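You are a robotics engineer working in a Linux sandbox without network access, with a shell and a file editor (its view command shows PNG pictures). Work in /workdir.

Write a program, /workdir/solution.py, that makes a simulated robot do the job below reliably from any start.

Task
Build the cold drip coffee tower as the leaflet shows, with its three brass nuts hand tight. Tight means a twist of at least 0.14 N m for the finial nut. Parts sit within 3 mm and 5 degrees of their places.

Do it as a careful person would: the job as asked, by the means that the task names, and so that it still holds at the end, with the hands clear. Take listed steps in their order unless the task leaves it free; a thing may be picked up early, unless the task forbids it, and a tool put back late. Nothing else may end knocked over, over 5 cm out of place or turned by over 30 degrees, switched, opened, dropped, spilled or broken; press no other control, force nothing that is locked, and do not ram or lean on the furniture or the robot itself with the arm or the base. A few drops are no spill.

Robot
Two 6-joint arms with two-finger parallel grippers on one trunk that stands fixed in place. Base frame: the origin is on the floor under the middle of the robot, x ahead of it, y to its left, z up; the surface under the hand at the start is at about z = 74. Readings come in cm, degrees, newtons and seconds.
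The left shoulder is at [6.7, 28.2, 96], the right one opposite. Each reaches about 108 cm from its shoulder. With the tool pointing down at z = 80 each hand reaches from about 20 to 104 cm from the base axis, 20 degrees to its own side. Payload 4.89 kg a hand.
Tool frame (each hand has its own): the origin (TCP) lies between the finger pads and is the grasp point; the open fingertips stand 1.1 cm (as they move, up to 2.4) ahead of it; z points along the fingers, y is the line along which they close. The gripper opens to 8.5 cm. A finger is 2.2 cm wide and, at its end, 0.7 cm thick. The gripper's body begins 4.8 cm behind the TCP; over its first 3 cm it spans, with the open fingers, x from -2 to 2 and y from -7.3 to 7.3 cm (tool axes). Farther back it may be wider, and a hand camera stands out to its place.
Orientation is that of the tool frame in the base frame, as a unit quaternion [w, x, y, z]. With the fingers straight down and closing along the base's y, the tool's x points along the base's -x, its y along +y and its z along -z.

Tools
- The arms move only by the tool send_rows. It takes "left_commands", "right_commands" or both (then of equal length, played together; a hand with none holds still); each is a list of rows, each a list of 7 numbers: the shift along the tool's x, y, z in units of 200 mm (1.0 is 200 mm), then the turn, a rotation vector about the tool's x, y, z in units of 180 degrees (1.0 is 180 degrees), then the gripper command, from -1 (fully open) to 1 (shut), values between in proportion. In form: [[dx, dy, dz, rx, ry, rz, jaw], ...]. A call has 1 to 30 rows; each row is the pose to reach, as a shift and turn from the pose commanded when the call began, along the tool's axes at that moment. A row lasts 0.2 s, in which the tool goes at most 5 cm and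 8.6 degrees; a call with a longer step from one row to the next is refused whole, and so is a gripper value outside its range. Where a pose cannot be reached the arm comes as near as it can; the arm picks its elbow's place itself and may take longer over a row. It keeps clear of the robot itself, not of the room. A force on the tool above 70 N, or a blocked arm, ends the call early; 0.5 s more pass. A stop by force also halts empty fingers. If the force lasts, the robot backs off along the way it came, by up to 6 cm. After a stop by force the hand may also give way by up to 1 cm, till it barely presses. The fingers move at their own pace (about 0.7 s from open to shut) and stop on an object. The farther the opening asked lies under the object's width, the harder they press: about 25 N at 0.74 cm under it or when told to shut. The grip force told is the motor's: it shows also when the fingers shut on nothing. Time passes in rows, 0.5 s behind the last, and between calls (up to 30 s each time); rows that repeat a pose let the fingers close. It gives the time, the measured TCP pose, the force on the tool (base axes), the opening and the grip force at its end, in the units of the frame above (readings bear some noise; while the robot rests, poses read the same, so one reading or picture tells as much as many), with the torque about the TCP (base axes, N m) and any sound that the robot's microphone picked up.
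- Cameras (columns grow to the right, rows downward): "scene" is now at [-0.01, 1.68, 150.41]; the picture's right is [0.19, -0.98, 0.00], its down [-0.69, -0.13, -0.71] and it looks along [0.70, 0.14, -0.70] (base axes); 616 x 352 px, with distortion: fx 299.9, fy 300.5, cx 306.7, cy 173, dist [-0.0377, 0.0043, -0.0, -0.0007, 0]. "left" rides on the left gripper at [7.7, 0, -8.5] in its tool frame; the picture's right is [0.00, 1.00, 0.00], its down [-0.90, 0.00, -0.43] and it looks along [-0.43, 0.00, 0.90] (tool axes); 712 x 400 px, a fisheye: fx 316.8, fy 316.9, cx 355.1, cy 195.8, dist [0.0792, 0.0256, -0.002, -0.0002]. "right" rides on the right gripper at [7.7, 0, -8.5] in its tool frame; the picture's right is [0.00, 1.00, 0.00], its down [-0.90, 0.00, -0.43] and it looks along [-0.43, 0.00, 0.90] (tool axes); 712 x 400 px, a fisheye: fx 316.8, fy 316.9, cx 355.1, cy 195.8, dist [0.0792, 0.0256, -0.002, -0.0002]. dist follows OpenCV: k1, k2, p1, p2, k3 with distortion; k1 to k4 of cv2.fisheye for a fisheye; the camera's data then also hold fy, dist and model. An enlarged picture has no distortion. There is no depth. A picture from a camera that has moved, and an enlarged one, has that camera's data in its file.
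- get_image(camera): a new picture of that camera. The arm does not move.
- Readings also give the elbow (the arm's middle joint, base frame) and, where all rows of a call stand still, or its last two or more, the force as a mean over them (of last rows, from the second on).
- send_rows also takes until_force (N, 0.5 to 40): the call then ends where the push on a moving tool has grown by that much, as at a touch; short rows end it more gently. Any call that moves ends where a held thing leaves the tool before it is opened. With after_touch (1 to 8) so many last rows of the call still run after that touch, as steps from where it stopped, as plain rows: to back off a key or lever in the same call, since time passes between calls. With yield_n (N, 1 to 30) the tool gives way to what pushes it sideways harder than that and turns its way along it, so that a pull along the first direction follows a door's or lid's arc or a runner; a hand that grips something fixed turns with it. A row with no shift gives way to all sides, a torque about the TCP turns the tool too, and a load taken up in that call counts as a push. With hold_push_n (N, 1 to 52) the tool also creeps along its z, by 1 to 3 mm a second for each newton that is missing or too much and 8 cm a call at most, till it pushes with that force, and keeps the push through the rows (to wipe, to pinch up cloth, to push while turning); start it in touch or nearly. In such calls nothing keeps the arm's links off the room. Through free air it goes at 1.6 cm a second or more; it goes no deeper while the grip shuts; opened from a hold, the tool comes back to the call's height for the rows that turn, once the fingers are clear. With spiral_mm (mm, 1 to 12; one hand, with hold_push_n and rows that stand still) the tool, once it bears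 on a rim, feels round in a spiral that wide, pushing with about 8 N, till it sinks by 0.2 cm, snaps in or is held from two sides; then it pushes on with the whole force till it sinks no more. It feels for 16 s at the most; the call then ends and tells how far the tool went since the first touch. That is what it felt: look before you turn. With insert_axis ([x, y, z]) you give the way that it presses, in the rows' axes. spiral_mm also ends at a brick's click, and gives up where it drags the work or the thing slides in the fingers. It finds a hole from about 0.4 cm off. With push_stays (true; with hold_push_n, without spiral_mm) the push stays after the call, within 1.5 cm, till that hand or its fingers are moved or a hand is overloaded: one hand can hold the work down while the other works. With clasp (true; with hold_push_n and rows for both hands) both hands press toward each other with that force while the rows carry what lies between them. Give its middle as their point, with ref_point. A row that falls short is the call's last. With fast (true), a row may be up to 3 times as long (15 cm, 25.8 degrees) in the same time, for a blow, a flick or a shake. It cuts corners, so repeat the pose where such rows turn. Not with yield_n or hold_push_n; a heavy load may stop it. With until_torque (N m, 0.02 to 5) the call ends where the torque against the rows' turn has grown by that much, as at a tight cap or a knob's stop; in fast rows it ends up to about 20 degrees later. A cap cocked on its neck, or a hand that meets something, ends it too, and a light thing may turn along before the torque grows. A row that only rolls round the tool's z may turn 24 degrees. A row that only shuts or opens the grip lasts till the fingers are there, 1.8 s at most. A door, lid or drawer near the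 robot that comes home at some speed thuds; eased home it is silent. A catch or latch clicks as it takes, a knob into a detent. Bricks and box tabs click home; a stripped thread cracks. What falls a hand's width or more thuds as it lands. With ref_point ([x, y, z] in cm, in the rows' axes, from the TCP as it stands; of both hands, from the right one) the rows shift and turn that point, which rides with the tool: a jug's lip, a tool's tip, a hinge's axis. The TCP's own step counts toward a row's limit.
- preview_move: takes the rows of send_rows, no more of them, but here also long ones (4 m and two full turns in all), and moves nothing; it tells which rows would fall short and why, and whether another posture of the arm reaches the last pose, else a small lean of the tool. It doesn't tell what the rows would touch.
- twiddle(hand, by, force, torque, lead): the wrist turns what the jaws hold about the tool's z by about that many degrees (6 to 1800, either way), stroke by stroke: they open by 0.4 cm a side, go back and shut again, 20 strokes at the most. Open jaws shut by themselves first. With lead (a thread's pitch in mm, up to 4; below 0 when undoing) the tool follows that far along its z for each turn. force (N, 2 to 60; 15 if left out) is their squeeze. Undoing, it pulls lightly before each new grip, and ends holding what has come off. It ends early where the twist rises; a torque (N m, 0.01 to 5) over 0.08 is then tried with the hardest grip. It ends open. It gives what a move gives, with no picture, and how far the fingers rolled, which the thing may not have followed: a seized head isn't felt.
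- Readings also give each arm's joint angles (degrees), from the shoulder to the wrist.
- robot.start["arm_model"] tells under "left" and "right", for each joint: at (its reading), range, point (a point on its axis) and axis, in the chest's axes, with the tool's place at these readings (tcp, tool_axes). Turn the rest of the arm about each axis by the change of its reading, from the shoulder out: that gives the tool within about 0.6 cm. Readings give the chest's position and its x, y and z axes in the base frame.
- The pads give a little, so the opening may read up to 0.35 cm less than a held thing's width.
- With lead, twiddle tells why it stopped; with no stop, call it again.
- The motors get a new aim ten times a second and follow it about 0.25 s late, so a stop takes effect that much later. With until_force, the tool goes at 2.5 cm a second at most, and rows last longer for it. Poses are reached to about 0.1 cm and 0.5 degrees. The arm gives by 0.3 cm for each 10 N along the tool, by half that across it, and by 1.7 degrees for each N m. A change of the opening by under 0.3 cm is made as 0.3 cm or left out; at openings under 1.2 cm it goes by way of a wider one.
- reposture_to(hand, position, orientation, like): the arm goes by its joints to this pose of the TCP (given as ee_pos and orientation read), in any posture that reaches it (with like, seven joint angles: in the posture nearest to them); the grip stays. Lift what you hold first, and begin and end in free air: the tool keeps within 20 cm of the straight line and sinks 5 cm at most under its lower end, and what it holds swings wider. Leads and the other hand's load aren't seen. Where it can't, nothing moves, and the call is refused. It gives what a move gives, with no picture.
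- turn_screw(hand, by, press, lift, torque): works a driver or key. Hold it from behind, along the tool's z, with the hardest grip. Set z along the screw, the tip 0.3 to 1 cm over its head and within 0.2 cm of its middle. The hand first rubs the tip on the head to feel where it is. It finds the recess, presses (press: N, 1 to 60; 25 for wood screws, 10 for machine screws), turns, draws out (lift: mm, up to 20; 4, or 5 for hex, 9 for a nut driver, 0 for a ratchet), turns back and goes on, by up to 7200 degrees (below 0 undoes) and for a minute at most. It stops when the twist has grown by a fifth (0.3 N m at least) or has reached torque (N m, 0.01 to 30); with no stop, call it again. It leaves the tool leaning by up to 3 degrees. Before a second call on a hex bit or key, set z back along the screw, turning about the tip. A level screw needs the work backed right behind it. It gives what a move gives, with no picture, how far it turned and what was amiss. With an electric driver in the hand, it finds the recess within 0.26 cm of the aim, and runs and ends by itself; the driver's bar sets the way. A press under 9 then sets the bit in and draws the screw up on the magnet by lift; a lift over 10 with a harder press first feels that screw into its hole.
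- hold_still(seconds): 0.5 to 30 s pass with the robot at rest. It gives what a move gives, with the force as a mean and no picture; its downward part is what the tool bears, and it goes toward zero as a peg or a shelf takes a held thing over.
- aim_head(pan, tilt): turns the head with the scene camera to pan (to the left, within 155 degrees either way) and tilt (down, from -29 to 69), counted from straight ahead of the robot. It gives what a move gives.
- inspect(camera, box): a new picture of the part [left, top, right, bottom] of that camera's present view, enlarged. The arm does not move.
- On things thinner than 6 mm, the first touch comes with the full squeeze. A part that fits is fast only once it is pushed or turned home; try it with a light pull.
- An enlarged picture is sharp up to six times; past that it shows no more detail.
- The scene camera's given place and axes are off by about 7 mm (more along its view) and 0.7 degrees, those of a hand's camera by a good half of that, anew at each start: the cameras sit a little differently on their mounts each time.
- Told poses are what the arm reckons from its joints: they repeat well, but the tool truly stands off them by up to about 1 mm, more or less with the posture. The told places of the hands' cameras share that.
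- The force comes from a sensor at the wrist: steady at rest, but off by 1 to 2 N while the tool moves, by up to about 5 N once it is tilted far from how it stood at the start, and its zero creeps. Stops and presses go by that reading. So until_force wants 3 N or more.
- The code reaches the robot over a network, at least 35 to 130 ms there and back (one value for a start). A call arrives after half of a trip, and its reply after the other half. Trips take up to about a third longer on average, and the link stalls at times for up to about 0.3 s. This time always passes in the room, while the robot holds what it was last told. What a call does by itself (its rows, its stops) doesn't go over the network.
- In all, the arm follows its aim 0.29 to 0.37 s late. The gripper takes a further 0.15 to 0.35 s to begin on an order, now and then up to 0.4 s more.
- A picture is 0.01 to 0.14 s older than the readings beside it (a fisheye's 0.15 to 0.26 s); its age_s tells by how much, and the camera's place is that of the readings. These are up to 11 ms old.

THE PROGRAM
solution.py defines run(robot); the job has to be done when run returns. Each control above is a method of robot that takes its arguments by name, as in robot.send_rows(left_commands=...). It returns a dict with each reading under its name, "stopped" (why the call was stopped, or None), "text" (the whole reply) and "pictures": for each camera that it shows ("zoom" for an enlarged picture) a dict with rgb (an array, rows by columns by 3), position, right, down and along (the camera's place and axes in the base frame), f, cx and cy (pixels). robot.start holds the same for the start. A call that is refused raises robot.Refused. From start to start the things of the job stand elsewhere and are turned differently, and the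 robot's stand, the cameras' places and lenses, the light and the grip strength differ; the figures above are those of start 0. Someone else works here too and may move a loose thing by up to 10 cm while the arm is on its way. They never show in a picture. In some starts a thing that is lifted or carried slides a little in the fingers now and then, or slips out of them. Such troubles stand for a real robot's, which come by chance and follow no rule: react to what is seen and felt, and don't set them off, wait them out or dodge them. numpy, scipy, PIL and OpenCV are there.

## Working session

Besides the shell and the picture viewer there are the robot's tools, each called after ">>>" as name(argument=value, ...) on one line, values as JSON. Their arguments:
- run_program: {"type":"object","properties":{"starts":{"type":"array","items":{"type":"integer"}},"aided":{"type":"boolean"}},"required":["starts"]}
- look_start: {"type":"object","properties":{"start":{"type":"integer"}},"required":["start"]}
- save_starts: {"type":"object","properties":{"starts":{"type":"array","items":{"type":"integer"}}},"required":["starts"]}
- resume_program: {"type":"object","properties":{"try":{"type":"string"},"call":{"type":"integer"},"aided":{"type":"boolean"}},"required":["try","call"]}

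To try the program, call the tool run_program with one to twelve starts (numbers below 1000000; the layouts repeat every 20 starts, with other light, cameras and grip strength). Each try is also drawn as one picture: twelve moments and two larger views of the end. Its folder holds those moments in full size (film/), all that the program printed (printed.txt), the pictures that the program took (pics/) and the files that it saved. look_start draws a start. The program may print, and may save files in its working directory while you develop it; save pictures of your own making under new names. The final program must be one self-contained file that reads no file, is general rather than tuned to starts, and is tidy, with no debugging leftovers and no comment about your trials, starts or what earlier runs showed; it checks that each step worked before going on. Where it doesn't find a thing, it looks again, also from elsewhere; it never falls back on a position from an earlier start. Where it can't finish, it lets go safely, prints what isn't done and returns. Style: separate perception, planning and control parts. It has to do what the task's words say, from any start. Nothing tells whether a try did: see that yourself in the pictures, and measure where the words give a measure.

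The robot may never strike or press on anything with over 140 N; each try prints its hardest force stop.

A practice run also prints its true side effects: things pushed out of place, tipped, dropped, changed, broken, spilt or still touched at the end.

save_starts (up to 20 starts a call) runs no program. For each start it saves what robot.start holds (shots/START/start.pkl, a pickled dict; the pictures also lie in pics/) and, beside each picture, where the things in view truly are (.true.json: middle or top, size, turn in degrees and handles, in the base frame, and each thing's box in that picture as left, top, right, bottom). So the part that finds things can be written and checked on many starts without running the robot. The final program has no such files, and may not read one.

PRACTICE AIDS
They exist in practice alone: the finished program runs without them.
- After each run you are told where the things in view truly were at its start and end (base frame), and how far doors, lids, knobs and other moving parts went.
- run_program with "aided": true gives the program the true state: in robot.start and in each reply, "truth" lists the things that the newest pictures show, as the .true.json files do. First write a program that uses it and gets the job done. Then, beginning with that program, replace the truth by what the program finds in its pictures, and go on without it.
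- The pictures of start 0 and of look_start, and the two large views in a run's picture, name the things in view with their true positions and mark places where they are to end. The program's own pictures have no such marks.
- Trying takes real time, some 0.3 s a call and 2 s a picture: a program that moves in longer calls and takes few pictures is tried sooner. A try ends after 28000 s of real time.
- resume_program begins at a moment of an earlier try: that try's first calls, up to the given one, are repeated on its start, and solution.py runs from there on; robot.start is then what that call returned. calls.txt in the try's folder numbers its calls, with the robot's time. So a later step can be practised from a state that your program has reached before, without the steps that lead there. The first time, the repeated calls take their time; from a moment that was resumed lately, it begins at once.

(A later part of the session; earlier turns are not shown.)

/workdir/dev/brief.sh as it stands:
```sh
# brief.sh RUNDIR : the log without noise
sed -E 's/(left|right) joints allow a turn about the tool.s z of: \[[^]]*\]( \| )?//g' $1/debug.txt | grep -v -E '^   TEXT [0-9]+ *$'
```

View /workdir/runs/023_start1/film.png

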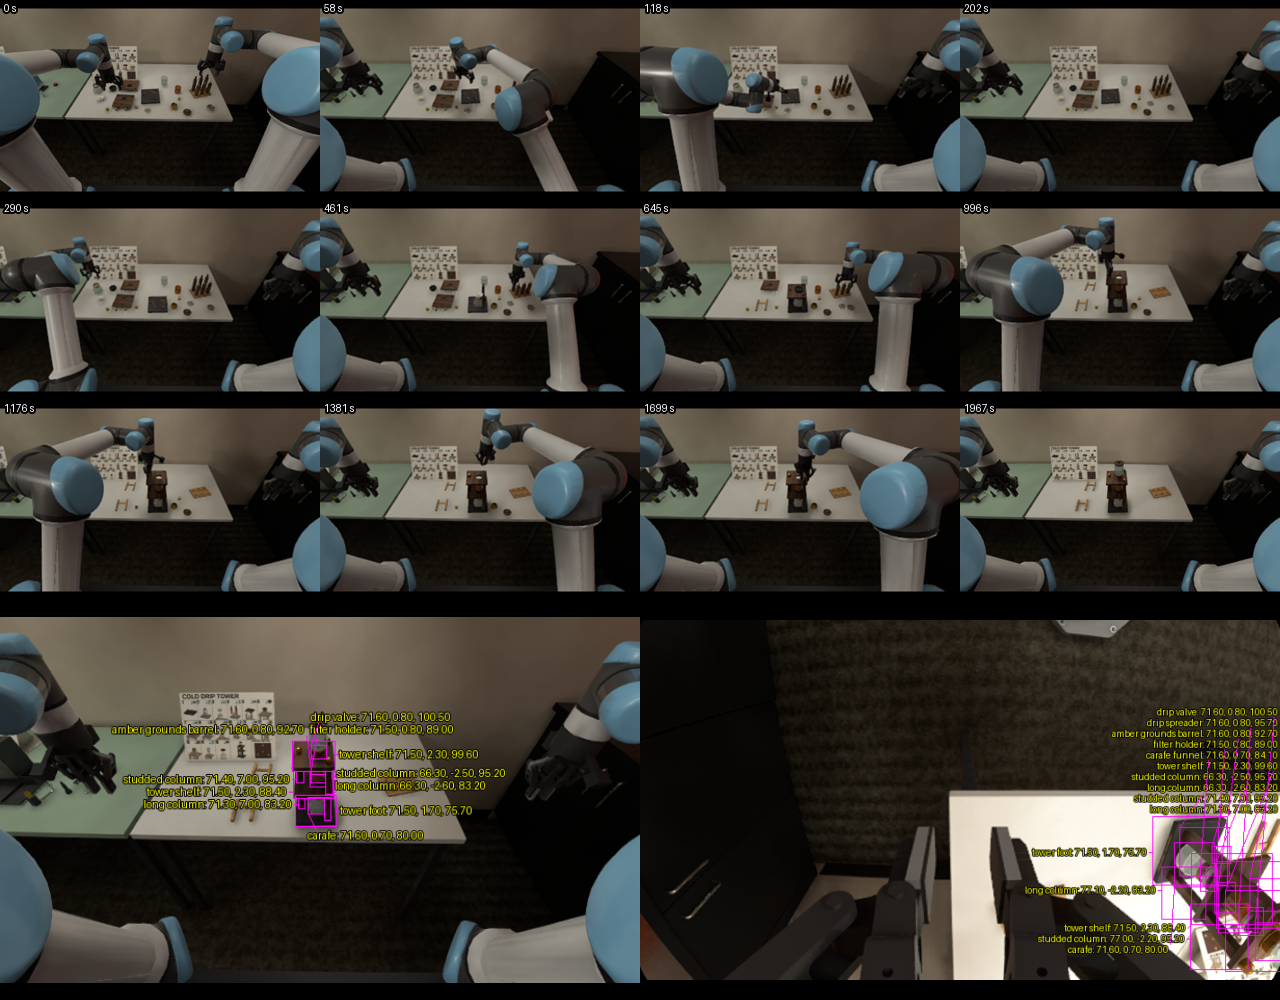

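```bash
cd /workdir; bash dev/brief.sh runs/023_start1 | awk '/FIT shelf/{c++} c>=2' | cut -c1-190 | head -190
```

```text
[328 t=880 cpu=52] FIT shelf left pitch 0 from [91.92 26.17 75.12] to [71.6   0.85 99.  ]
   see#331 shelf* at [71.69  0.8  87.8 ] moved [ 0.09 -0.05 -0.  ] rot [-0.   -0.   -0.14] score 0.89
   see#333 shelf at [91.78 26.3  75.27] moved [-0.14  0.13  0.15] rot [-1.41 -0.88 -0.19] score 0.81
   feel#335 free off [ 0.06 -0.02 -0.02] F [-0.4  0.4 -0.7] T [-0.06 -0.06  0.03]
   grip 2.10 -> 3.20 38N F [-1.3  0.1  0.1]
   carry#339 t=920.9 [88. 26. 85.] [85. 14. 85.] [ 85.  14. 108.] [ 72.  -2. 108.]
   held#340 shelf slip [-0.04  0.05  0.27  0.43  0.02 -0.16] score 0.86
   feel#342 free off [0.01 0.03 0.01] F [-0.8  0.4 -1.7] T [-0.12 -0.1   0.03]
   feel#344 touch off [-0.06 -0.04  2.06] F [-0.1  0.4  0.5] T [-0.13  0.03  0.03]
   proud 0.06 side [-0.06 -0.04]
   see#347 shelf at [71.6   0.84 99.03] moved [ 0.   -0.01  0.03] rot [-0.15 -0.13 -0.31] score 0.84
[347 t=937 cpu=55] FIT nut left pitch 15 from [65.94 38.8  74.  ] to [ 71.37   7.09 100.77]
   see#349 nut at [65.82 38.8  74.  ] moved [-0.12 -0.    0.  ] rot [-0. -0. -0.] score 0.98
   feel#351 free off [-0.03 -0.08 -0.08] F [-0.3  0.2 -1. ] T [-0.04 -0.05  0.03]
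   grip 1.10 -> 2.12 36N F [-0.6  0.   0. ]
   carry#355 t=964.3 [65. 39. 82.] [73. 19. 82.] [ 73.  19. 108.] [ 71.   7. 108.]
   held#356 nut slip [-0.04  0.04 -0.01 -0.   -0.23 -0.  ] score 0.70
   see#356 shelf* at [71.61  0.84 99.  ] moved [ 0.   -0.01  0.  ] rot [-0.   -0.    0.01] score 0.87
   feel#358 free off [-0.01  0.    0.04] F [-0.1  0.3 -1. ] T [-0.03  0.    0.02]
   feel#360 touch off [ 0.   -0.03  1.99] F [-0.1  0.  -0.5] T [-0.01 -0.11  0.02]
   proud -0.01 side [ 0.01 -0.03]
   see#363 nut* at [ 71.43   7.05 100.77] moved [ 0.06 -0.03  0.  ] rot [-0. -0. -0.] score 0.95
[363 t=978] TIGHTEN [ 71.43   7.05 100.77]
   see#366 nut* at [ 71.37   7.07 100.77] moved [-0.06  0.02  0.  ] rot [ 0.  0. -0.] score 0.96
   feel#370 free off [-0.04 -0.04 -0.01] F [ 0.3  0.3 -0.3] T [-0.03  0.05  0.03]
   grip 1.10 -> 2.16 39N F [ 0.4 -0.1 -0.5]
   stroke#373 250 False at [ 71.34   7.06 103.29] F [-0.3 -0.1  9.1] T [-0.08  0.04  0.03]
   feel#376 free off [-0.04  0.03  0.02] F [ 0.6  0.2 -1.2] T [-0.04  0.09  0.04]
   grip 1.10 -> 2.20 39N F [ 0.6  0.  -0.9]
   stroke#379 500 False at [ 71.33   7.02 103.32] F [-0.9 -0.3  9.7] T [0.11 0.13 0.04]
   feel#382 free off [ 0.05 -0.04 -0.  ] F [ 0.5  0.5 -1.6] T [-0.07  0.09  0.03]
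   grip 1.10 -> 2.16 38N F [ 0.4  0.5 -1. ]
   stroke#385 750 False at [ 71.39   7.01 103.29] F [-0.4  1.3 10. ] T [-0.07  0.04  0.04]
   feel#388 free off [-0.01  0.07  0.02] F [ 0.   0.7 -1.9] T [-0.09  0.01  0.02]
   grip 1.10 -> 2.16 38N F [-0.2  0.9 -1.7]
   stroke#391 1000 False at [ 71.35   7.03 103.33] F [-0.7 -0.4  8.5] T [0.05 0.07 0.05]
   feel#394 free off [-0.   -0.05 -0.  ] F [-0.4  0.8 -0.9] T [-0.11 -0.05  0.03]
   grip 1.10 -> 2.20 39N F [ 0.   0.8 -0.7]
   stroke#397 1250 False at [ 71.4    7.03 103.32] F [ 0.1  0.6 10.6] T [0.08 0.21 0.06]
   feel#400 free off [0.03 0.05 0.04] F [ 0.1  0.  -1.1] T [0.   0.01 0.03]
   grip 1.10 -> 2.16 38N F [ 0.  -0.1 -1.1]
   stroke#403 1500 False at [ 71.37   7.07 103.3 ] F [-1.2  0.1  9.3] T [-0.08  0.08  0.04]
   feel#406 free off [-0.07  0.04 -0.02] F [ 0.3  0.2 -1.1] T [-0.02  0.04  0.03]
   grip 1.10 -> 2.16 38N F [ 0.5 -0.2 -1.1]
   stroke#409 1750 False at [ 71.35   7.01 103.26] F [-1.3  0.6  7.6] T [-0.12  0.05  0.04]
   feel#412 free off [-0.   -0.01  0.04] F [ 0.1  0.9 -1.7] T [-0.12  0.01  0.02]
   grip 1.10 -> 2.20 39N F [-0.3  0.9 -1.7]
   stroke#415 1896 False at [ 71.42   7.03 103.35] F [-0.2  0.3 10.4] T [-0.01  0.1   0.04]
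   feel#418 free off [ 0.02  0.01 -0.02] F [ 0.2  0.3 -1.1] T [-0.03  0.04  0.03]
   grip 1.10 -> 2.16 38N F [ 0.1 -0.2 -0.4]
   stroke#421 2042 False at [ 71.4    7.05 103.34] F [0.9 0.  8.4] T [-0.02  0.03  0.05]
   feel#424 free off [ 0.04 -0.02  0.01] F [ 0.2  0.6 -1. ] T [-0.1   0.03  0.03]
   grip 1.10 -> 2.16 38N F [ 0.1  0.5 -1.1]
   STOP 427 send_rows stopped in row 28 (left hand): the torque grew by the amount asked; the commanded pose is now the measured one
   stroke#427 2167 True at [ 71.42   7.09 103.35] F [-0.6  1.1  0.1] T [-0.28 -0.04 -0.04]
   feel#430 free off [ 0.05  0.02 -0.04] F [ 0.4  0.7 -0.8] T [-0.09  0.05  0.03]
   grip 1.10 -> 2.20 39N F [-0.2  0.6 -0.4]
   STOP 432 twiddle the twist at the wrist rose to the torque asked for
   TEXT 432 fingers rolled: 13.0 | strokes: 2
   twist#432 True at [ 71.45   7.06 102.98] tilt 0.0 w 3.35
[434 t=1181 cpu=58] FIT nut right pitch 15 from [ 77.96 -15.06  74.  ] to [ 77.13  -2.08 100.77]
   see#437 nut at [ 77.87 -15.18  74.  ] moved [-0.09 -0.12  0.  ] rot [-0. -0.  0.] score 0.98
   feel#439 free off [-0.09  0.   -0.05] F [ 1.  -1.8  0.7] T [0.27 0.14 0.06]
   grip 1.10 -> 2.16 38N F [ 1.1 -1.5  1.1]
   STOP 442 send_rows stopped in row 17 (right hand): the held thing left the tool; the commanded pose is now the measured one
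   TEXT 442 heard: thud
!! Setback: the nut slipped out of the fingers
   search nut from [ 78.76 -12.35 105.46]
   strayed nut [445, 449, 452] ['at [78.08 -8.99 75.3 ] tilt 0 score 0.37', 'at [78.34 -8.85 75.08] tilt 90 score 0.32', 'at [77.86 -9.01 75.08] tilt 90 score 0.30']
   see#456 nut at [78.19 -9.42 74.  ] moved [ 0.11 -0.43  0.  ] rot [ 0.  0. -0.] score 0.57
   tumbled#456 at [78.18 -8.86 75.08] tilt 90 score 0.88
[456 t=1244 cpu=62] PARK nut right pitch 0 from [ 78.2  -10.16  75.08] to [ 78.4 -16.4  74. ]
   see#458 nut at [ 78.18 -10.1   75.08] moved [-0.02  0.06  0.  ] rot [ 0.   -0.   -0.28] score 0.98
   feel#460 free off [-0.06  0.03  0.05] F [ 1.2 -0.6  1.2] T [0.04 0.17 0.07]
   grip 1.30 -> 2.12 38N F [ 0.7 -0.6  1.2]
   carry#463 t=1269.6 [ 78. -11.  81.] [ 78. -15.  81.] [ 78. -16.  81.]
   held#464 nut slip [ 0.08  0.    1.28  0.   -0.07 -0.  ] score 0.38
   feel#466 free off [ 0.02  0.04 -0.05] F [ 0.9 -0.6 -0.1] T [0.11 0.12 0.  ]
   feel#468 touch off [0.03 0.02 1.18] F [ 0.7 -0.4  1.1] T [0.1  0.09 0.02]
   proud -0.82 side [0.03 0.03]
   see#471 nut at [ 79.18 -17.28  74.  ] moved [ 0.78 -0.88  0.  ] rot [-0. -0.  0.] score 0.11
   tumbled#471 at [ 77.02 -16.63  75.08] tilt 90 score 0.98
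[471 t=1283 cpu=63] PARK nut right pitch 90 from [ 75.73 -16.83  75.08] to [ 76.92 -17.88  75.08]
   see#473 nut at [ 75.74 -16.87  75.08] moved [ 0.01 -0.04 -0.  ] rot [ 0.   -0.    1.95] score 0.97
   feel#475 free off [0.01 0.05 0.02] F [0.6 0.4 0.7] T [-0.01  0.06 -0.01]
   grip 1.10 -> 2.12 38N F [0.5 0.7 0.9]
   carry#478 t=1303.3 [ 77. -17.  81.] [ 76. -19.  81.]
   held#479 nut slip [ 0.04 -0.02  0.01  0.    0.4   0.01] score 0.84
   feel#481 free off [-0.05 -0.06 -0.02] F [ 0.3 -0.2 -0.7] T [0.05 0.05 0.  ]
   feel#483 touch off [0.06 0.04 2.01] F [ 0.3 -0.2  0.5] T [0.06 0.04 0.  ]
   proud 0.01 side [0.05 0.04]
   see#486 nut at [ 76.96 -17.78  75.08] moved [0.04 0.1  0.  ] rot [ 0.   -0.    0.86] score 0.88
[486 t=1315 cpu=63] PARK nut right pitch -45 from [ 76.96 -17.78  75.08] to [ 76.  -18.8  74. ]
   see#489 nut at [ 77.08 -17.71  75.08] moved [0.12 0.07 0.  ] rot [ 0.   -0.   -0.96] score 0.92
   feel#491 free off [ 0.06 -0.05 -0.04] F [ 2.  -1.9  1.6] T [0.11 0.31 0.28]
   grip 1.10 -> 2.12 36N F [ 1.4 -2.5  1.5]
   carry#494 t=1344.9 [ 73. -22.  81.] [ 78. -20.  81.] [ 77. -20.  81.]
   held#495 nut slip [ 0.03 -0.01 -0.01 -0.    0.31 -0.01] score 0.80
   feel#497 free off [ 0.03 -0.02 -0.08] F [ 1.3  2.4 -0.2] T [-0.23  0.09  0.24]
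   feel#499 touch off [0.07 0.02 1.87] F [1.9 2.5 0.4] T [-0.21  0.17  0.26]
   proud -0.13 side [0.07 0.  ]
   see#502 nut at [ 76.07 -18.79  74.  ] moved [0.07 0.01 0.  ] rot [-0. -0.  0.] score 1.00
[502 t=1357 cpu=65] FIT nut right pitch 15 from [ 76.07 -18.79  74.  ] to [ 77.13  -2.08 100.77]
   see#504 nut at [ 76.07 -18.8   74.  ] moved [-0.   -0.01  0.  ] rot [ 0. -0.  0.] score 0.97
   feel#506 free off [-0.12 -0.07 -0.02] F [ 0.6 -1.4  0.7] T [0.21 0.12 0.05]
   grip 1.10 -> 2.20 39N F [ 0.3 -1.2  0.7]
   carry#509 t=1381.5 [ 78. -13.  80.] [ 78. -13. 108.] [ 77.  -2. 108.]
   held#510 nut slip [-0.06  0.04 -0.02  0.   -0.07 -0.  ] score 0.58
   see#510 shelf* at [71.46  0.8  99.  ] moved [-0.14 -0.03  0.  ] rot [0.   0.   0.19] score 0.85
   feel#512 free off [-0.02 -0.    0.01] F [ 0.9 -0.9  0.4] T [0.14 0.14 0.03]
   feel#514 touch off [-0.02 -0.05  2.03] F [ 0.4 -1.   1.4] T [0.12 0.08 0.04]
   proud 0.03 side [-0.01 -0.04]
   see#517 nut* at [ 77.07  -2.08 100.77] moved [0.07 0.01 0.  ] rot [ 0. -0.  0.] score 0.95
[517 t=1395] TIGHTEN [ 77.07  -2.08 100.77]
   see#520 nut* at [ 77.12  -2.1  100.77] moved [ 0.05 -0.02  0.  ] rot [0. 0. 0.] score 0.99
   feel#524 free off [ 0.02 -0.03  0.01] F [ 0.6 -0.1  0.5] T [ 0.05  0.09 -0.01]
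   grip 1.10 -> 2.16 38N F [ 0.8 -0.3  0.6]
   stroke#527 250 False at [ 77.06  -2.09 103.32] F [ 1.3 -0.6  9.9] T [0.07 0.28 0.02]
   feel#530 free off [ 0.02 -0.03 -0.  ] F [ 0.4 -0.5 -0.3] T [ 0.11  0.05 -0.02]
   grip 1.10 -> 2.16 39N F [ 0.6 -0.6 -0.6]
   stroke#533 500 False at [ 77.07  -2.08 103.28] F [ 1.2 -0.3  8.3] T [0.05 0.09 0.03]
   feel#536 free off [ 0.01 -0.1  -0.04] F [ 1.   0.2 -0.2] T [ 0.    0.14 -0.03]
   grip 1.10 -> 2.20 39N F [ 1.1 -0.4  0.2]
   stroke#539 750 False at [ 77.06  -2.1  103.28] F [ 1.3 -0.1 10.3] T [-0.02  0.14  0.02]
   feel#542 free off [ 0.08 -0.09  0.02] F [ 0.7 -0.1 -0.6] T [0.04 0.09 0.  ]
   grip 1.10 -> 2.16 39N F [ 1.  -0.3 -0.5]
   stroke#545 1000 False at [ 77.11  -2.08 103.32] F [ 0.6 -0.2 10.9] T [0.06 0.17 0.03]
   feel#548 free off [-0.05  0.03 -0.  ] F [ 0.6 -0.2 -0.1] T [ 0.05  0.07 -0.03]
   grip 1.10 -> 2.16 39N F [ 0.6 -0.2  0.4]
   stroke#551 1250 False at [ 77.05  -2.13 103.28] F [ 0.8 -0.1  9.4] T [-0.05  0.24  0.03]
   feel#554 free off [ 0.01 -0.08 -0.03] F [ 0.1 -0.4  0.7] T [ 0.09  0.02 -0.01]
   grip 1.10 -> 2.20 38N F [ 0.4 -0.5  0.5]
   stroke#557 1500 False at [ 77.06  -2.08 103.25] F [ 0.4 -0.5 10.7] T [0.08 0.21 0.03]
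   feel#560 free off [ 0.02  0.01 -0.01] F [ 0.1 -0.7  0. ] T [0.11 0.02 0.  ]
   grip 1.10 -> 2.16 38N F [-0.2 -0.4  0. ]
   stroke#563 1750 False at [ 77.13  -2.13 103.29] F [-0.9 -1.  10.1] T [0.13 0.23 0.01]
   feel#566 free off [ 0.01  0.04 -0.02] F [ 0.9  0.2 -1.2] T [ 0.    0.14 -0.01]
   grip 1.10 -> 2.16 38N F [ 0.5 -0.1 -0.5]
   stroke#569 1896 False at [ 77.07  -2.14 103.35] F [-0.1 -1.3 10.5] T [0.12 0.09 0.03]
   feel#572 free off [-0.01 -0.02 -0.01] F [ 1.   0.1 -0.8] T [ 0.01  0.15 -0.01]
   grip 1.10 -> 2.12 39N F [ 0.8  0.1 -0.8]
   stroke#575 2042 False at [ 77.12  -2.14 103.32] F [-0.6 -0.6  9.5] T [0.05 0.16 0.05]
   feel#578 free off [ 0.02 -0.02 -0.02] F [ 0.8 -0.3 -0.7] T [ 0.08  0.11 -0.02]
   grip 1.10 -> 2.16 38N F [ 0.3 -0.5 -0.7]
   STOP 581 send_rows stopped in row 27 (right hand): the torque grew by the amount asked; the commanded pose is now the measured one
   stroke#581 2163 True at [ 77.11  -2.13 103.33] F [ 0.4 -0.4  1.2] T [ 0.13  0.05 -0.11]
   feel#584 free off [-0.03 -0.02  0.06] F [ 1.1 -0.4 -0.4] T [0.09 0.16 0.01]
   grip 1.10 -> 2.16 38N F [ 0.9  0.1 -0.2]
   STOP 586 twiddle the twist at the wrist rose to the torque asked for
   TEXT 586 fingers rolled: 13.0 | strokes: 2
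   twist#586 True at [ 77.08  -2.14 102.98] tilt 0.4 w 3.24
[588 t=1597 cpu=67] FIT nut left pitch 15 from [68.36 17.64 74.  ] to [ 66.19  -2.54 100.77]
   see#592 nut at [68.24 17.6  74.  ] moved [-0.12 -0.04  0.  ] rot [-0. -0.  0.] score 0.94
   feel#594 free off [-0.    0.03  0.03] F [-0.2 -0.1 -1.5] T [ 0.01 -0.07  0.05]
   grip 1.10 -> 2.12 39N F [-0.2  0.1 -1.5]
   carry#597 t=1628.2 [ 67.  18. 108.] [ 68.  15. 108.] [ 66.  -2. 108.]
   held#598 nut slip [ 0.04  0.05  0.03 -0.   -0.27 -0.  ] score 0.73
   see#598 shelf* at [71.66  0.82 99.  ] moved [ 0.19  0.01 -0.  ] rot [-0.    0.   -0.46] score 0.87
   feel#600 free off [ 0.04 -0.04 -0.03] F [-0.6 -0.9 -1.7] T [ 0.11 -0.1   0.08]
   feel#602 touch off [ 0.   -0.01  2.  ] F [-0.4 -0.7 -0.7] T [ 0.02 -0.19  0.07]
   proud 0.00 side [ 0.   -0.01]
   see#605 nut* at [ 66.42  -2.51 100.77] moved [ 0.07 -0.02  0.  ] rot [-0. -0. -0.] score 0.98
[605 t=1641] TIGHTEN [ 66.42  -2.51 100.77]
   see#609 nut* at [ 66.3   -2.45 100.77] moved [-0.12  0.06  0.  ] rot [ 0.  0. -0.] score 0.93
   feel#613 free off [ 0.08  0.02 -0.03] F [0.5 0.1 0.4] T [0.03 0.08 0.01]
   grip 1.10 -> 2.12 38N F [-0.4 -0.5  0.3]
   stroke#616 250 False at [ 66.33  -2.48 103.26] F [-1.1 -1.2 11.3] T [-0.01  0.18  0.01]
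   feel#619 free off [0.04 0.05 0.03] F [-0.1  0.1  0.2] T [ 0.   -0.02 -0.02]
   grip 1.10 -> 2.20 39N F [-0.3 -0.1 -0.1]
   stroke#622 499 False at [ 66.32  -2.52 103.31] F [-0.8 -0.3  9.2] T [-0.06  0.18  0.  ]
   feel#625 free off [ 0.01 -0.    0.02] F [ 0.   0.1 -0.1] T [ 0.02  0.01 -0.01]
   grip 1.10 -> 2.20 39N F [ 0.  -0.2  0.1]
   stroke#628 749 False at [ 66.32  -2.5  103.32] F [-0.4 -0.7  9.5] T [0.   0.22 0.01]
   feel#631 free off [-0.01  0.02 -0.02] F [ 0.4 -0.7 -0.6] T [ 0.13  0.05 -0.01]
   grip 1.10 -> 2.12 37N F [ 0.2 -0.3 -0.6]
   stroke#634 999 False at [ 66.27  -2.51 103.3 ] F [ 0.7 -0.8  9.6] T [0.01 0.25 0.01]
   feel#637 free off [ 0.04 -0.    0.01] F [ 0.7 -0.8 -1. ] T [ 0.13  0.1  -0.01]
   grip 1.10 -> 2.20 39N F [ 1.  -0.9 -0.8]
   stroke#640 1249 False at [ 66.31  -2.49 103.29] F [-0.2 -0.1  9.5] T [0.   0.24 0.01]
   feel#643 free off [-0.07 -0.04 -0.05] F [ 1.1  0.3 -0.6] T [-0.03  0.16 -0.02]
   grip 1.10 -> 2.20 39N F [ 1.2  0.5 -0.3]
   stroke#646 1499 False at [ 66.29  -2.5  103.27] F [-0.7 -0.7  9.6] T [-0.06  0.15  0.02]
   feel#649 free off [-0.08 -0.08 -0.  ] F [ 0.3 -0.2  0.1] T [ 0.06  0.03 -0.01]
   grip 1.10 -> 2.12 38N F [0.6 0.6 0.1]
   stroke#652 1748 False at [ 66.29  -2.52 103.32] F [ 0.1 -1.3  9.8] T [0.03 0.21 0.01]
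   feel#655 free off [-0.04  0.05 -0.1 ] F [ 1.  -0.3 -0.3] T [ 0.07  0.15 -0.02]
   grip 1.10 -> 2.16 39N F [ 0.4 -0.5 -0.6]
   stroke#658 1895 False at [ 66.33  -2.48 103.25] F [ 1.6 -0.3  9.5] T [ 0.   -0.02  0.02]
   feel#661 free off [-0.04  0.03  0.01] F [ 0.5 -0.1  0. ] T [ 0.06  0.07 -0.02]
   grip 1.10 -> 2.16 38N F [ 0.4 -0.8 -0.1]
```

```bash
cd /workdir; bash dev/brief.sh runs/023_start10 | awk '/TOW/{c=1} /FIT carafe/{exit} c' | cut -c1-230; echo ......; bash dev/brief.sh runs/023_start10 | awk '/FIT shelf/{c++} /FIT nut/{exit} c>=2' | grep -v "feel#" | cut -c1-190
```

```text
[95] TOW from [100.88   2.94  74.  ] to [96.24  2.81 74.  ]
   see#99 foot at [101.04   2.91  74.  ] moved [ 0.16 -0.03  0.  ] rot [ 0.   -0.   -0.41] score 0.65
   feel#101 free off [0.05 0.04 0.  ] F [-1.2  0.  -0.3] T [ 0.01 -0.17  0.06]
   grip -0.10 -> 1.01 27N F [-0.7 -3.   0.2]
   see#106 foot at [97.05  3.31 74.  ] moved [0.8 0.5 0. ] rot [0.   0.   1.58] score 0.25
[106] TOW from [97.05  3.31 74.  ] to [92.26  3.03 74.  ]
   see#108 foot at [98.29  2.89 74.  ] moved [ 1.25 -0.42  0.  ] rot [ 0.   -0.   -0.22] score 0.61
   feel#110 free off [-0.03  0.   -0.03] F [-0.8 -0.3  0. ] T [ 0.02 -0.11  0.07]
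   grip -0.10 -> 1.01 27N F [-0.9 -0.5 -0.2]
   STOP 112 send_rows stopped in row 10 (left hand): the held thing left the tool; the commanded pose is now the measured one
   see#115 foot at [92.06  4.06 74.  ] moved [-0.2   1.03  0.  ] rot [ 0.   0.  -1.9] score 0.12
!! Setback: the foot isn't where it should be
   search foot from [92.26  3.03 74.  ]
   strayed foot [119, 123, 126] ['at [96.48  3.09 75.75] tilt 0 score 0.63', 'at [96.16  2.95 75.75] tilt 0 score 0.37', 'at [96.2   3.09 75.75] tilt 0 score 0.33']
   see#129 foot at [96.51  3.01 74.  ] moved [ 0.03 -0.07  0.  ] rot [-0.    0.   -0.57] score 0.60
[129] TOW from [96.51  3.01 74.  ] to [91.68  2.66 74.  ]
   see#131 foot at [96.52  3.03 74.  ] moved [0.01 0.02 0.  ] rot [-0.   -0.    0.01] score 0.54
   feel#133 free off [ 0.06 -0.05 -0.01] F [-0.9 -0.5 -0.4] T [ 0.05 -0.14  0.06]
   grip -0.10 -> 1.01 26N F [-1.5  1.   0.4]
   see#138 foot at [92.6   2.93 74.  ] moved [ 0.91  0.27 -0.  ] rot [-0.   -0.    1.03] score 0.35
[138] TOW from [92.6   2.93 74.  ] to [87.71  2.45 74.  ]
   see#140 foot at [93.54  2.76 74.  ] moved [ 0.95 -0.17  0.  ] rot [ 0.    0.   -0.21] score 0.36
   feel#142 free off [-0.08 -0.02  0.01] F [-1.1 -0.2 -0.5] T [ 0.01 -0.16  0.07]
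   grip -0.10 -> 1.01 27N F [-0.5  0.9  0.1]
   STOP 144 send_rows stopped in row 7 (left hand): the held thing left the tool; the commanded pose is now the measured one
   see#147 foot at [87.49  3.3  74.  ] moved [-0.21  0.85  0.  ] rot [ 0.   -0.   -2.15] score 0.11
!! Setback: the foot isn't where it should be
   search foot from [87.71  2.45 74.  ]
   strayed foot [151, 155, 158] ['at [92.99  2.79 75.75] tilt 0 score 0.60', 'at [92.85  2.65 75.75] tilt 0 score 0.33', 'at [92.85  2.79 75.75] tilt 0 score 0.33']
   see#161 foot at [93.09  2.77 74.  ] moved [ 0.11 -0.02  0.  ] rot [-0.    0.   -0.63] score 0.60
[161] TOW from [93.09  2.77 74.  ] to [88.2   2.27 74.  ]
   see#163 foot at [93.07  2.77 74.  ] moved [-0.02  0.    0.  ] rot [0.   0.   0.03] score 0.65
   feel#165 free off [-0.06 -0.06  0.  ] F [-1.1 -0.1 -0.4] T [ 0.02 -0.15  0.04]
   grip -0.10 -> 1.01 27N F [-0.9  1.5 -0.1]
   STOP 167 send_rows stopped in row 11 (left hand): the held thing left the tool; the commanded pose is now the measured one
   see#170 foot at [88.82  2.73 74.  ] moved [0.62 0.45 0.  ] rot [ 0.    0.   -0.43] score 0.14
!! Setback: the foot isn't where it should be
   search foot from [88.2   2.27 74.  ]
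   strayed foot [174, 178, 181] ['at [91.4   2.61 75.75] tilt 0 score 0.63', 'at [91.26  2.75 75.75] tilt 0 score 0.34', 'at [91.26  2.47 75.75] tilt 0 score 0.33']
   see#184 foot at [91.44  2.57 74.  ] moved [ 0.04 -0.04  0.  ] rot [-0.    0.    0.18] score 0.58
[184] TOW from [91.44  2.57 74.  ] to [86.52  2.   74.  ]
   see#189 foot at [91.23  2.59 74.  ] moved [-0.2   0.02  0.  ] rot [ 0.   -0.   -0.14] score 0.68
   feel#191 free off [-0.05  0.02 -0.07] F [-0.3 -0.9  0.2] T [ 0.14 -0.08 -0.02]
   grip -0.10 -> 1.01 27N F [ 3.2 -0.4 -0.1]
   see#196 foot at [86.77  2.01 74.  ] moved [0.25 0.01 0.  ] rot [ 0.   -0.   -0.11] score 0.68
[196] TOW from [86.77  2.01 74.  ] to [81.78  1.7  74.  ]
   see#201 foot at [86.99  2.01 74.  ] moved [ 0.23 -0.    0.  ] rot [0.   0.   0.11] score 0.58
   feel#203 free off [0.04 0.02 0.04] F [0.  0.  0.6] T [ 0.03 -0.01  0.03]
   grip -0.10 -> 1.01 27N F [-2.7 -0.3  1.3]
   follow#207 miss [-0.13 -0.42  0.18  0.73 -0.07 -0.  ]
   see#208 foot at [82.51  1.87 74.  ] moved [0.72 0.17 0.  ] rot [-0.   -0.    0.21] score 0.52
[208] TOW from [82.51  1.87 74.  ] to [77.57  1.21 74.  ]
   see#210 foot at [82.48  1.85 74.  ] moved [-0.02 -0.02  0.  ] rot [-0.   -0.    0.02] score 0.51
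   feel#212 free off [ 0.01 -0.06  0.06] F [-0.1 -0.2  0.7] T [0.05 0.   0.04]
   grip -0.10 -> 1.01 27N F [-2.1 -0.3  0.7]
   follow#216 miss [-0.19 -0.46  0.13  0.5  -0.47 -0.  ]
   see#217 foot at [78.28  1.57 74.  ] moved [0.71 0.36 0.  ] rot [-0.  -0.   0.5] score 0.54
[217] TOW from [78.28  1.57 74.  ] to [73.84  0.93 74.  ]
   see#219 foot at [78.28  1.62 74.  ] moved [-0.    0.05  0.  ] rot [-0.    0.   -0.18] score 0.60
   feel#221 free off [ 0.    0.02 -0.01] F [-0.2 -0.2  0.1] T [ 0.04 -0.01  0.02]
   grip -0.10 -> 1.01 27N F [-2.9  0.   1. ]
   follow#225 miss [-0.14 -0.43  0.15  0.97  0.04 -0.  ]
   see#226 foot at [74.51  1.15 74.  ] moved [0.67 0.22 0.  ] rot [-0.  -0.   0.4] score 0.53
......
[482 t=1214 cpu=68] FIT shelf left pitch 0 from [89.47 22.98 75.51] to [74.19  1.16 99.  ]
   see#487 shelf* at [74.48  1.1  87.8 ] moved [ 0.29 -0.06  0.  ] rot [-0.    0.    0.39] score 0.80
   see#490 shelf at [89.48 22.98 75.49] moved [ 0.01 -0.01 -0.02] rot [-0.48  0.22  0.01] score 0.93
   grip 4.35 -> 5.40 27N F [ 0.1 -0.6  2. ]
   carry#496 t=1263.2 [90. 18. 85.] [86. 13. 85.] [ 85.  14. 108.] [ 74.   6. 108.]
   held#497 shelf slip [ 0.1   0.03  0.   -0.06  0.19  0.1 ] score 0.79
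   proud 1.19 side [ 0.01 -0.03]
   peck 1.18 at [ 74.33   1.16 100.19]
   peck 1.18 at [ 74.27   1.33 100.18]
   peck 1.16 at [ 74.13   1.23 100.16]
   peck 1.21 at [ 74.1    1.14 100.21]
   peck 1.20 at [ 74.15   1.07 100.2 ]
   peck 1.17 at [ 74.25   1.09 100.18]
   carry#515 t=1307.6 [ 74.   6. 108.] [ 74.   6. 108.]
   held#516 shelf slip [ 0.12  0.01 -0.01 -0.09  0.07  0.01] score 0.74
   proud 1.19 side [ 0.02 -0.01]
   peck 1.18 at [ 74.23   1.14 100.18]
   peck 1.21 at [ 74.27   1.26 100.21]
   peck 1.20 at [ 74.12   1.3  100.2 ]
   peck 1.19 at [ 74.15   1.14 100.19]
   peck 1.23 at [ 74.09   1.07 100.23]
   peck 1.19 at [ 74.31   1.06 100.19]
   peck 1.17 at [ 74.36   1.13 100.17]
   peck 1.14 at [ 74.35   1.29 100.14]
   peck 1.18 at [ 74.31   1.31 100.19]
   peck 1.20 at [ 74.17   1.4  100.21]
   peck 1.24 at [ 73.96   1.26 100.24]
   peck 1.21 at [ 73.99   1.18 100.22]
   peck 1.24 at [ 74.     1.02 100.24]
   peck 1.21 at [ 74.18   0.92 100.22]
   peck 1.20 at [ 74.3   1.  100.2]
   peck 1.22 at [ 74.32   1.   100.22]
   carry#554 t=1398.6 [ 74.   6. 108.] [ 74.   6. 108.]
   held#555 shelf slip [ 0.11  0.01 -0.02 -0.11 -0.01  0.04] score 0.73
   proud 2.34 side [ 0.09 -0.09]
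   peck 2.33 at [ 74.19   1.14 101.34]
   peck 1.18 at [ 74.25   1.29 100.18]
   peck 1.23 at [ 74.16   1.2  100.23]
   peck 1.19 at [ 74.04   1.2  100.19]
   peck 1.20 at [ 74.15   1.01 100.2 ]
   peck 1.16 at [ 74.27   1.13 100.17]
   peck 1.22 at [ 74.45   1.1  100.22]
   peck 1.09 at [ 74.3    1.28 100.09]
   peck 1.18 at [ 74.29   1.39 100.18]
   peck 1.16 at [ 74.15   1.37 100.17]
   peck 1.24 at [ 74.02   1.25 100.24]
   peck 1.20 at [ 73.97   1.14 100.21]
   peck 1.19 at [ 74.08   1.1  100.19]
   peck 1.24 at [ 74.11   0.93 100.24]
   peck 1.20 at [ 74.22   0.95 100.21]
   peck 1.19 at [ 74.33   1.04 100.2 ]
!! Setback: the shelf doesn't go home
   carry#595 t=1502.5 [ 81.  19. 108.] [81. 19. 82.] [83. 44. 82.] [83. 44. 80.]
   held#596 shelf slip [ 0.04 -0.06  0.01 -0.95  0.15  0.26] score 0.83
   proud 0.07 side [ 0.01 -0.01]
   see#603 shelf at [78.37 43.59 74.07] moved [-0.03 -0.01  0.07] rot [ 0.2   0.19 -0.08] score 0.94
[603 t=1515 cpu=72] FIT shelf left pitch 0 from [78.37 43.59 74.07] to [74.48  1.1  99.  ]
   see#605 shelf* at [74.51  1.15 87.8 ] moved [0.03 0.05 0.  ] rot [-0.   -0.   -0.22] score 0.93
   see#607 shelf at [78.37 43.62 74.06] moved [-0.    0.02 -0.02] rot [-0.49 -0.19  0.02] score 0.95
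   grip 5.20 -> 6.19 25N F [ 0.  -0.8  1.7]
   carry#613 t=1548.6 [78. 49. 81.] [80. 20. 81.] [ 80.  20. 107.] [ 70.   1. 107.]
   held#614 shelf slip [-0.   -0.08 -0.04  0.06 -0.1   0.01] score 0.79
   proud 0.11 side [0.01 0.  ]
   see#621 shelf at [74.53  1.1  99.04] moved [0.05 0.   0.04] rot [-0.08 -0.25 -0.19] score 0.88
```

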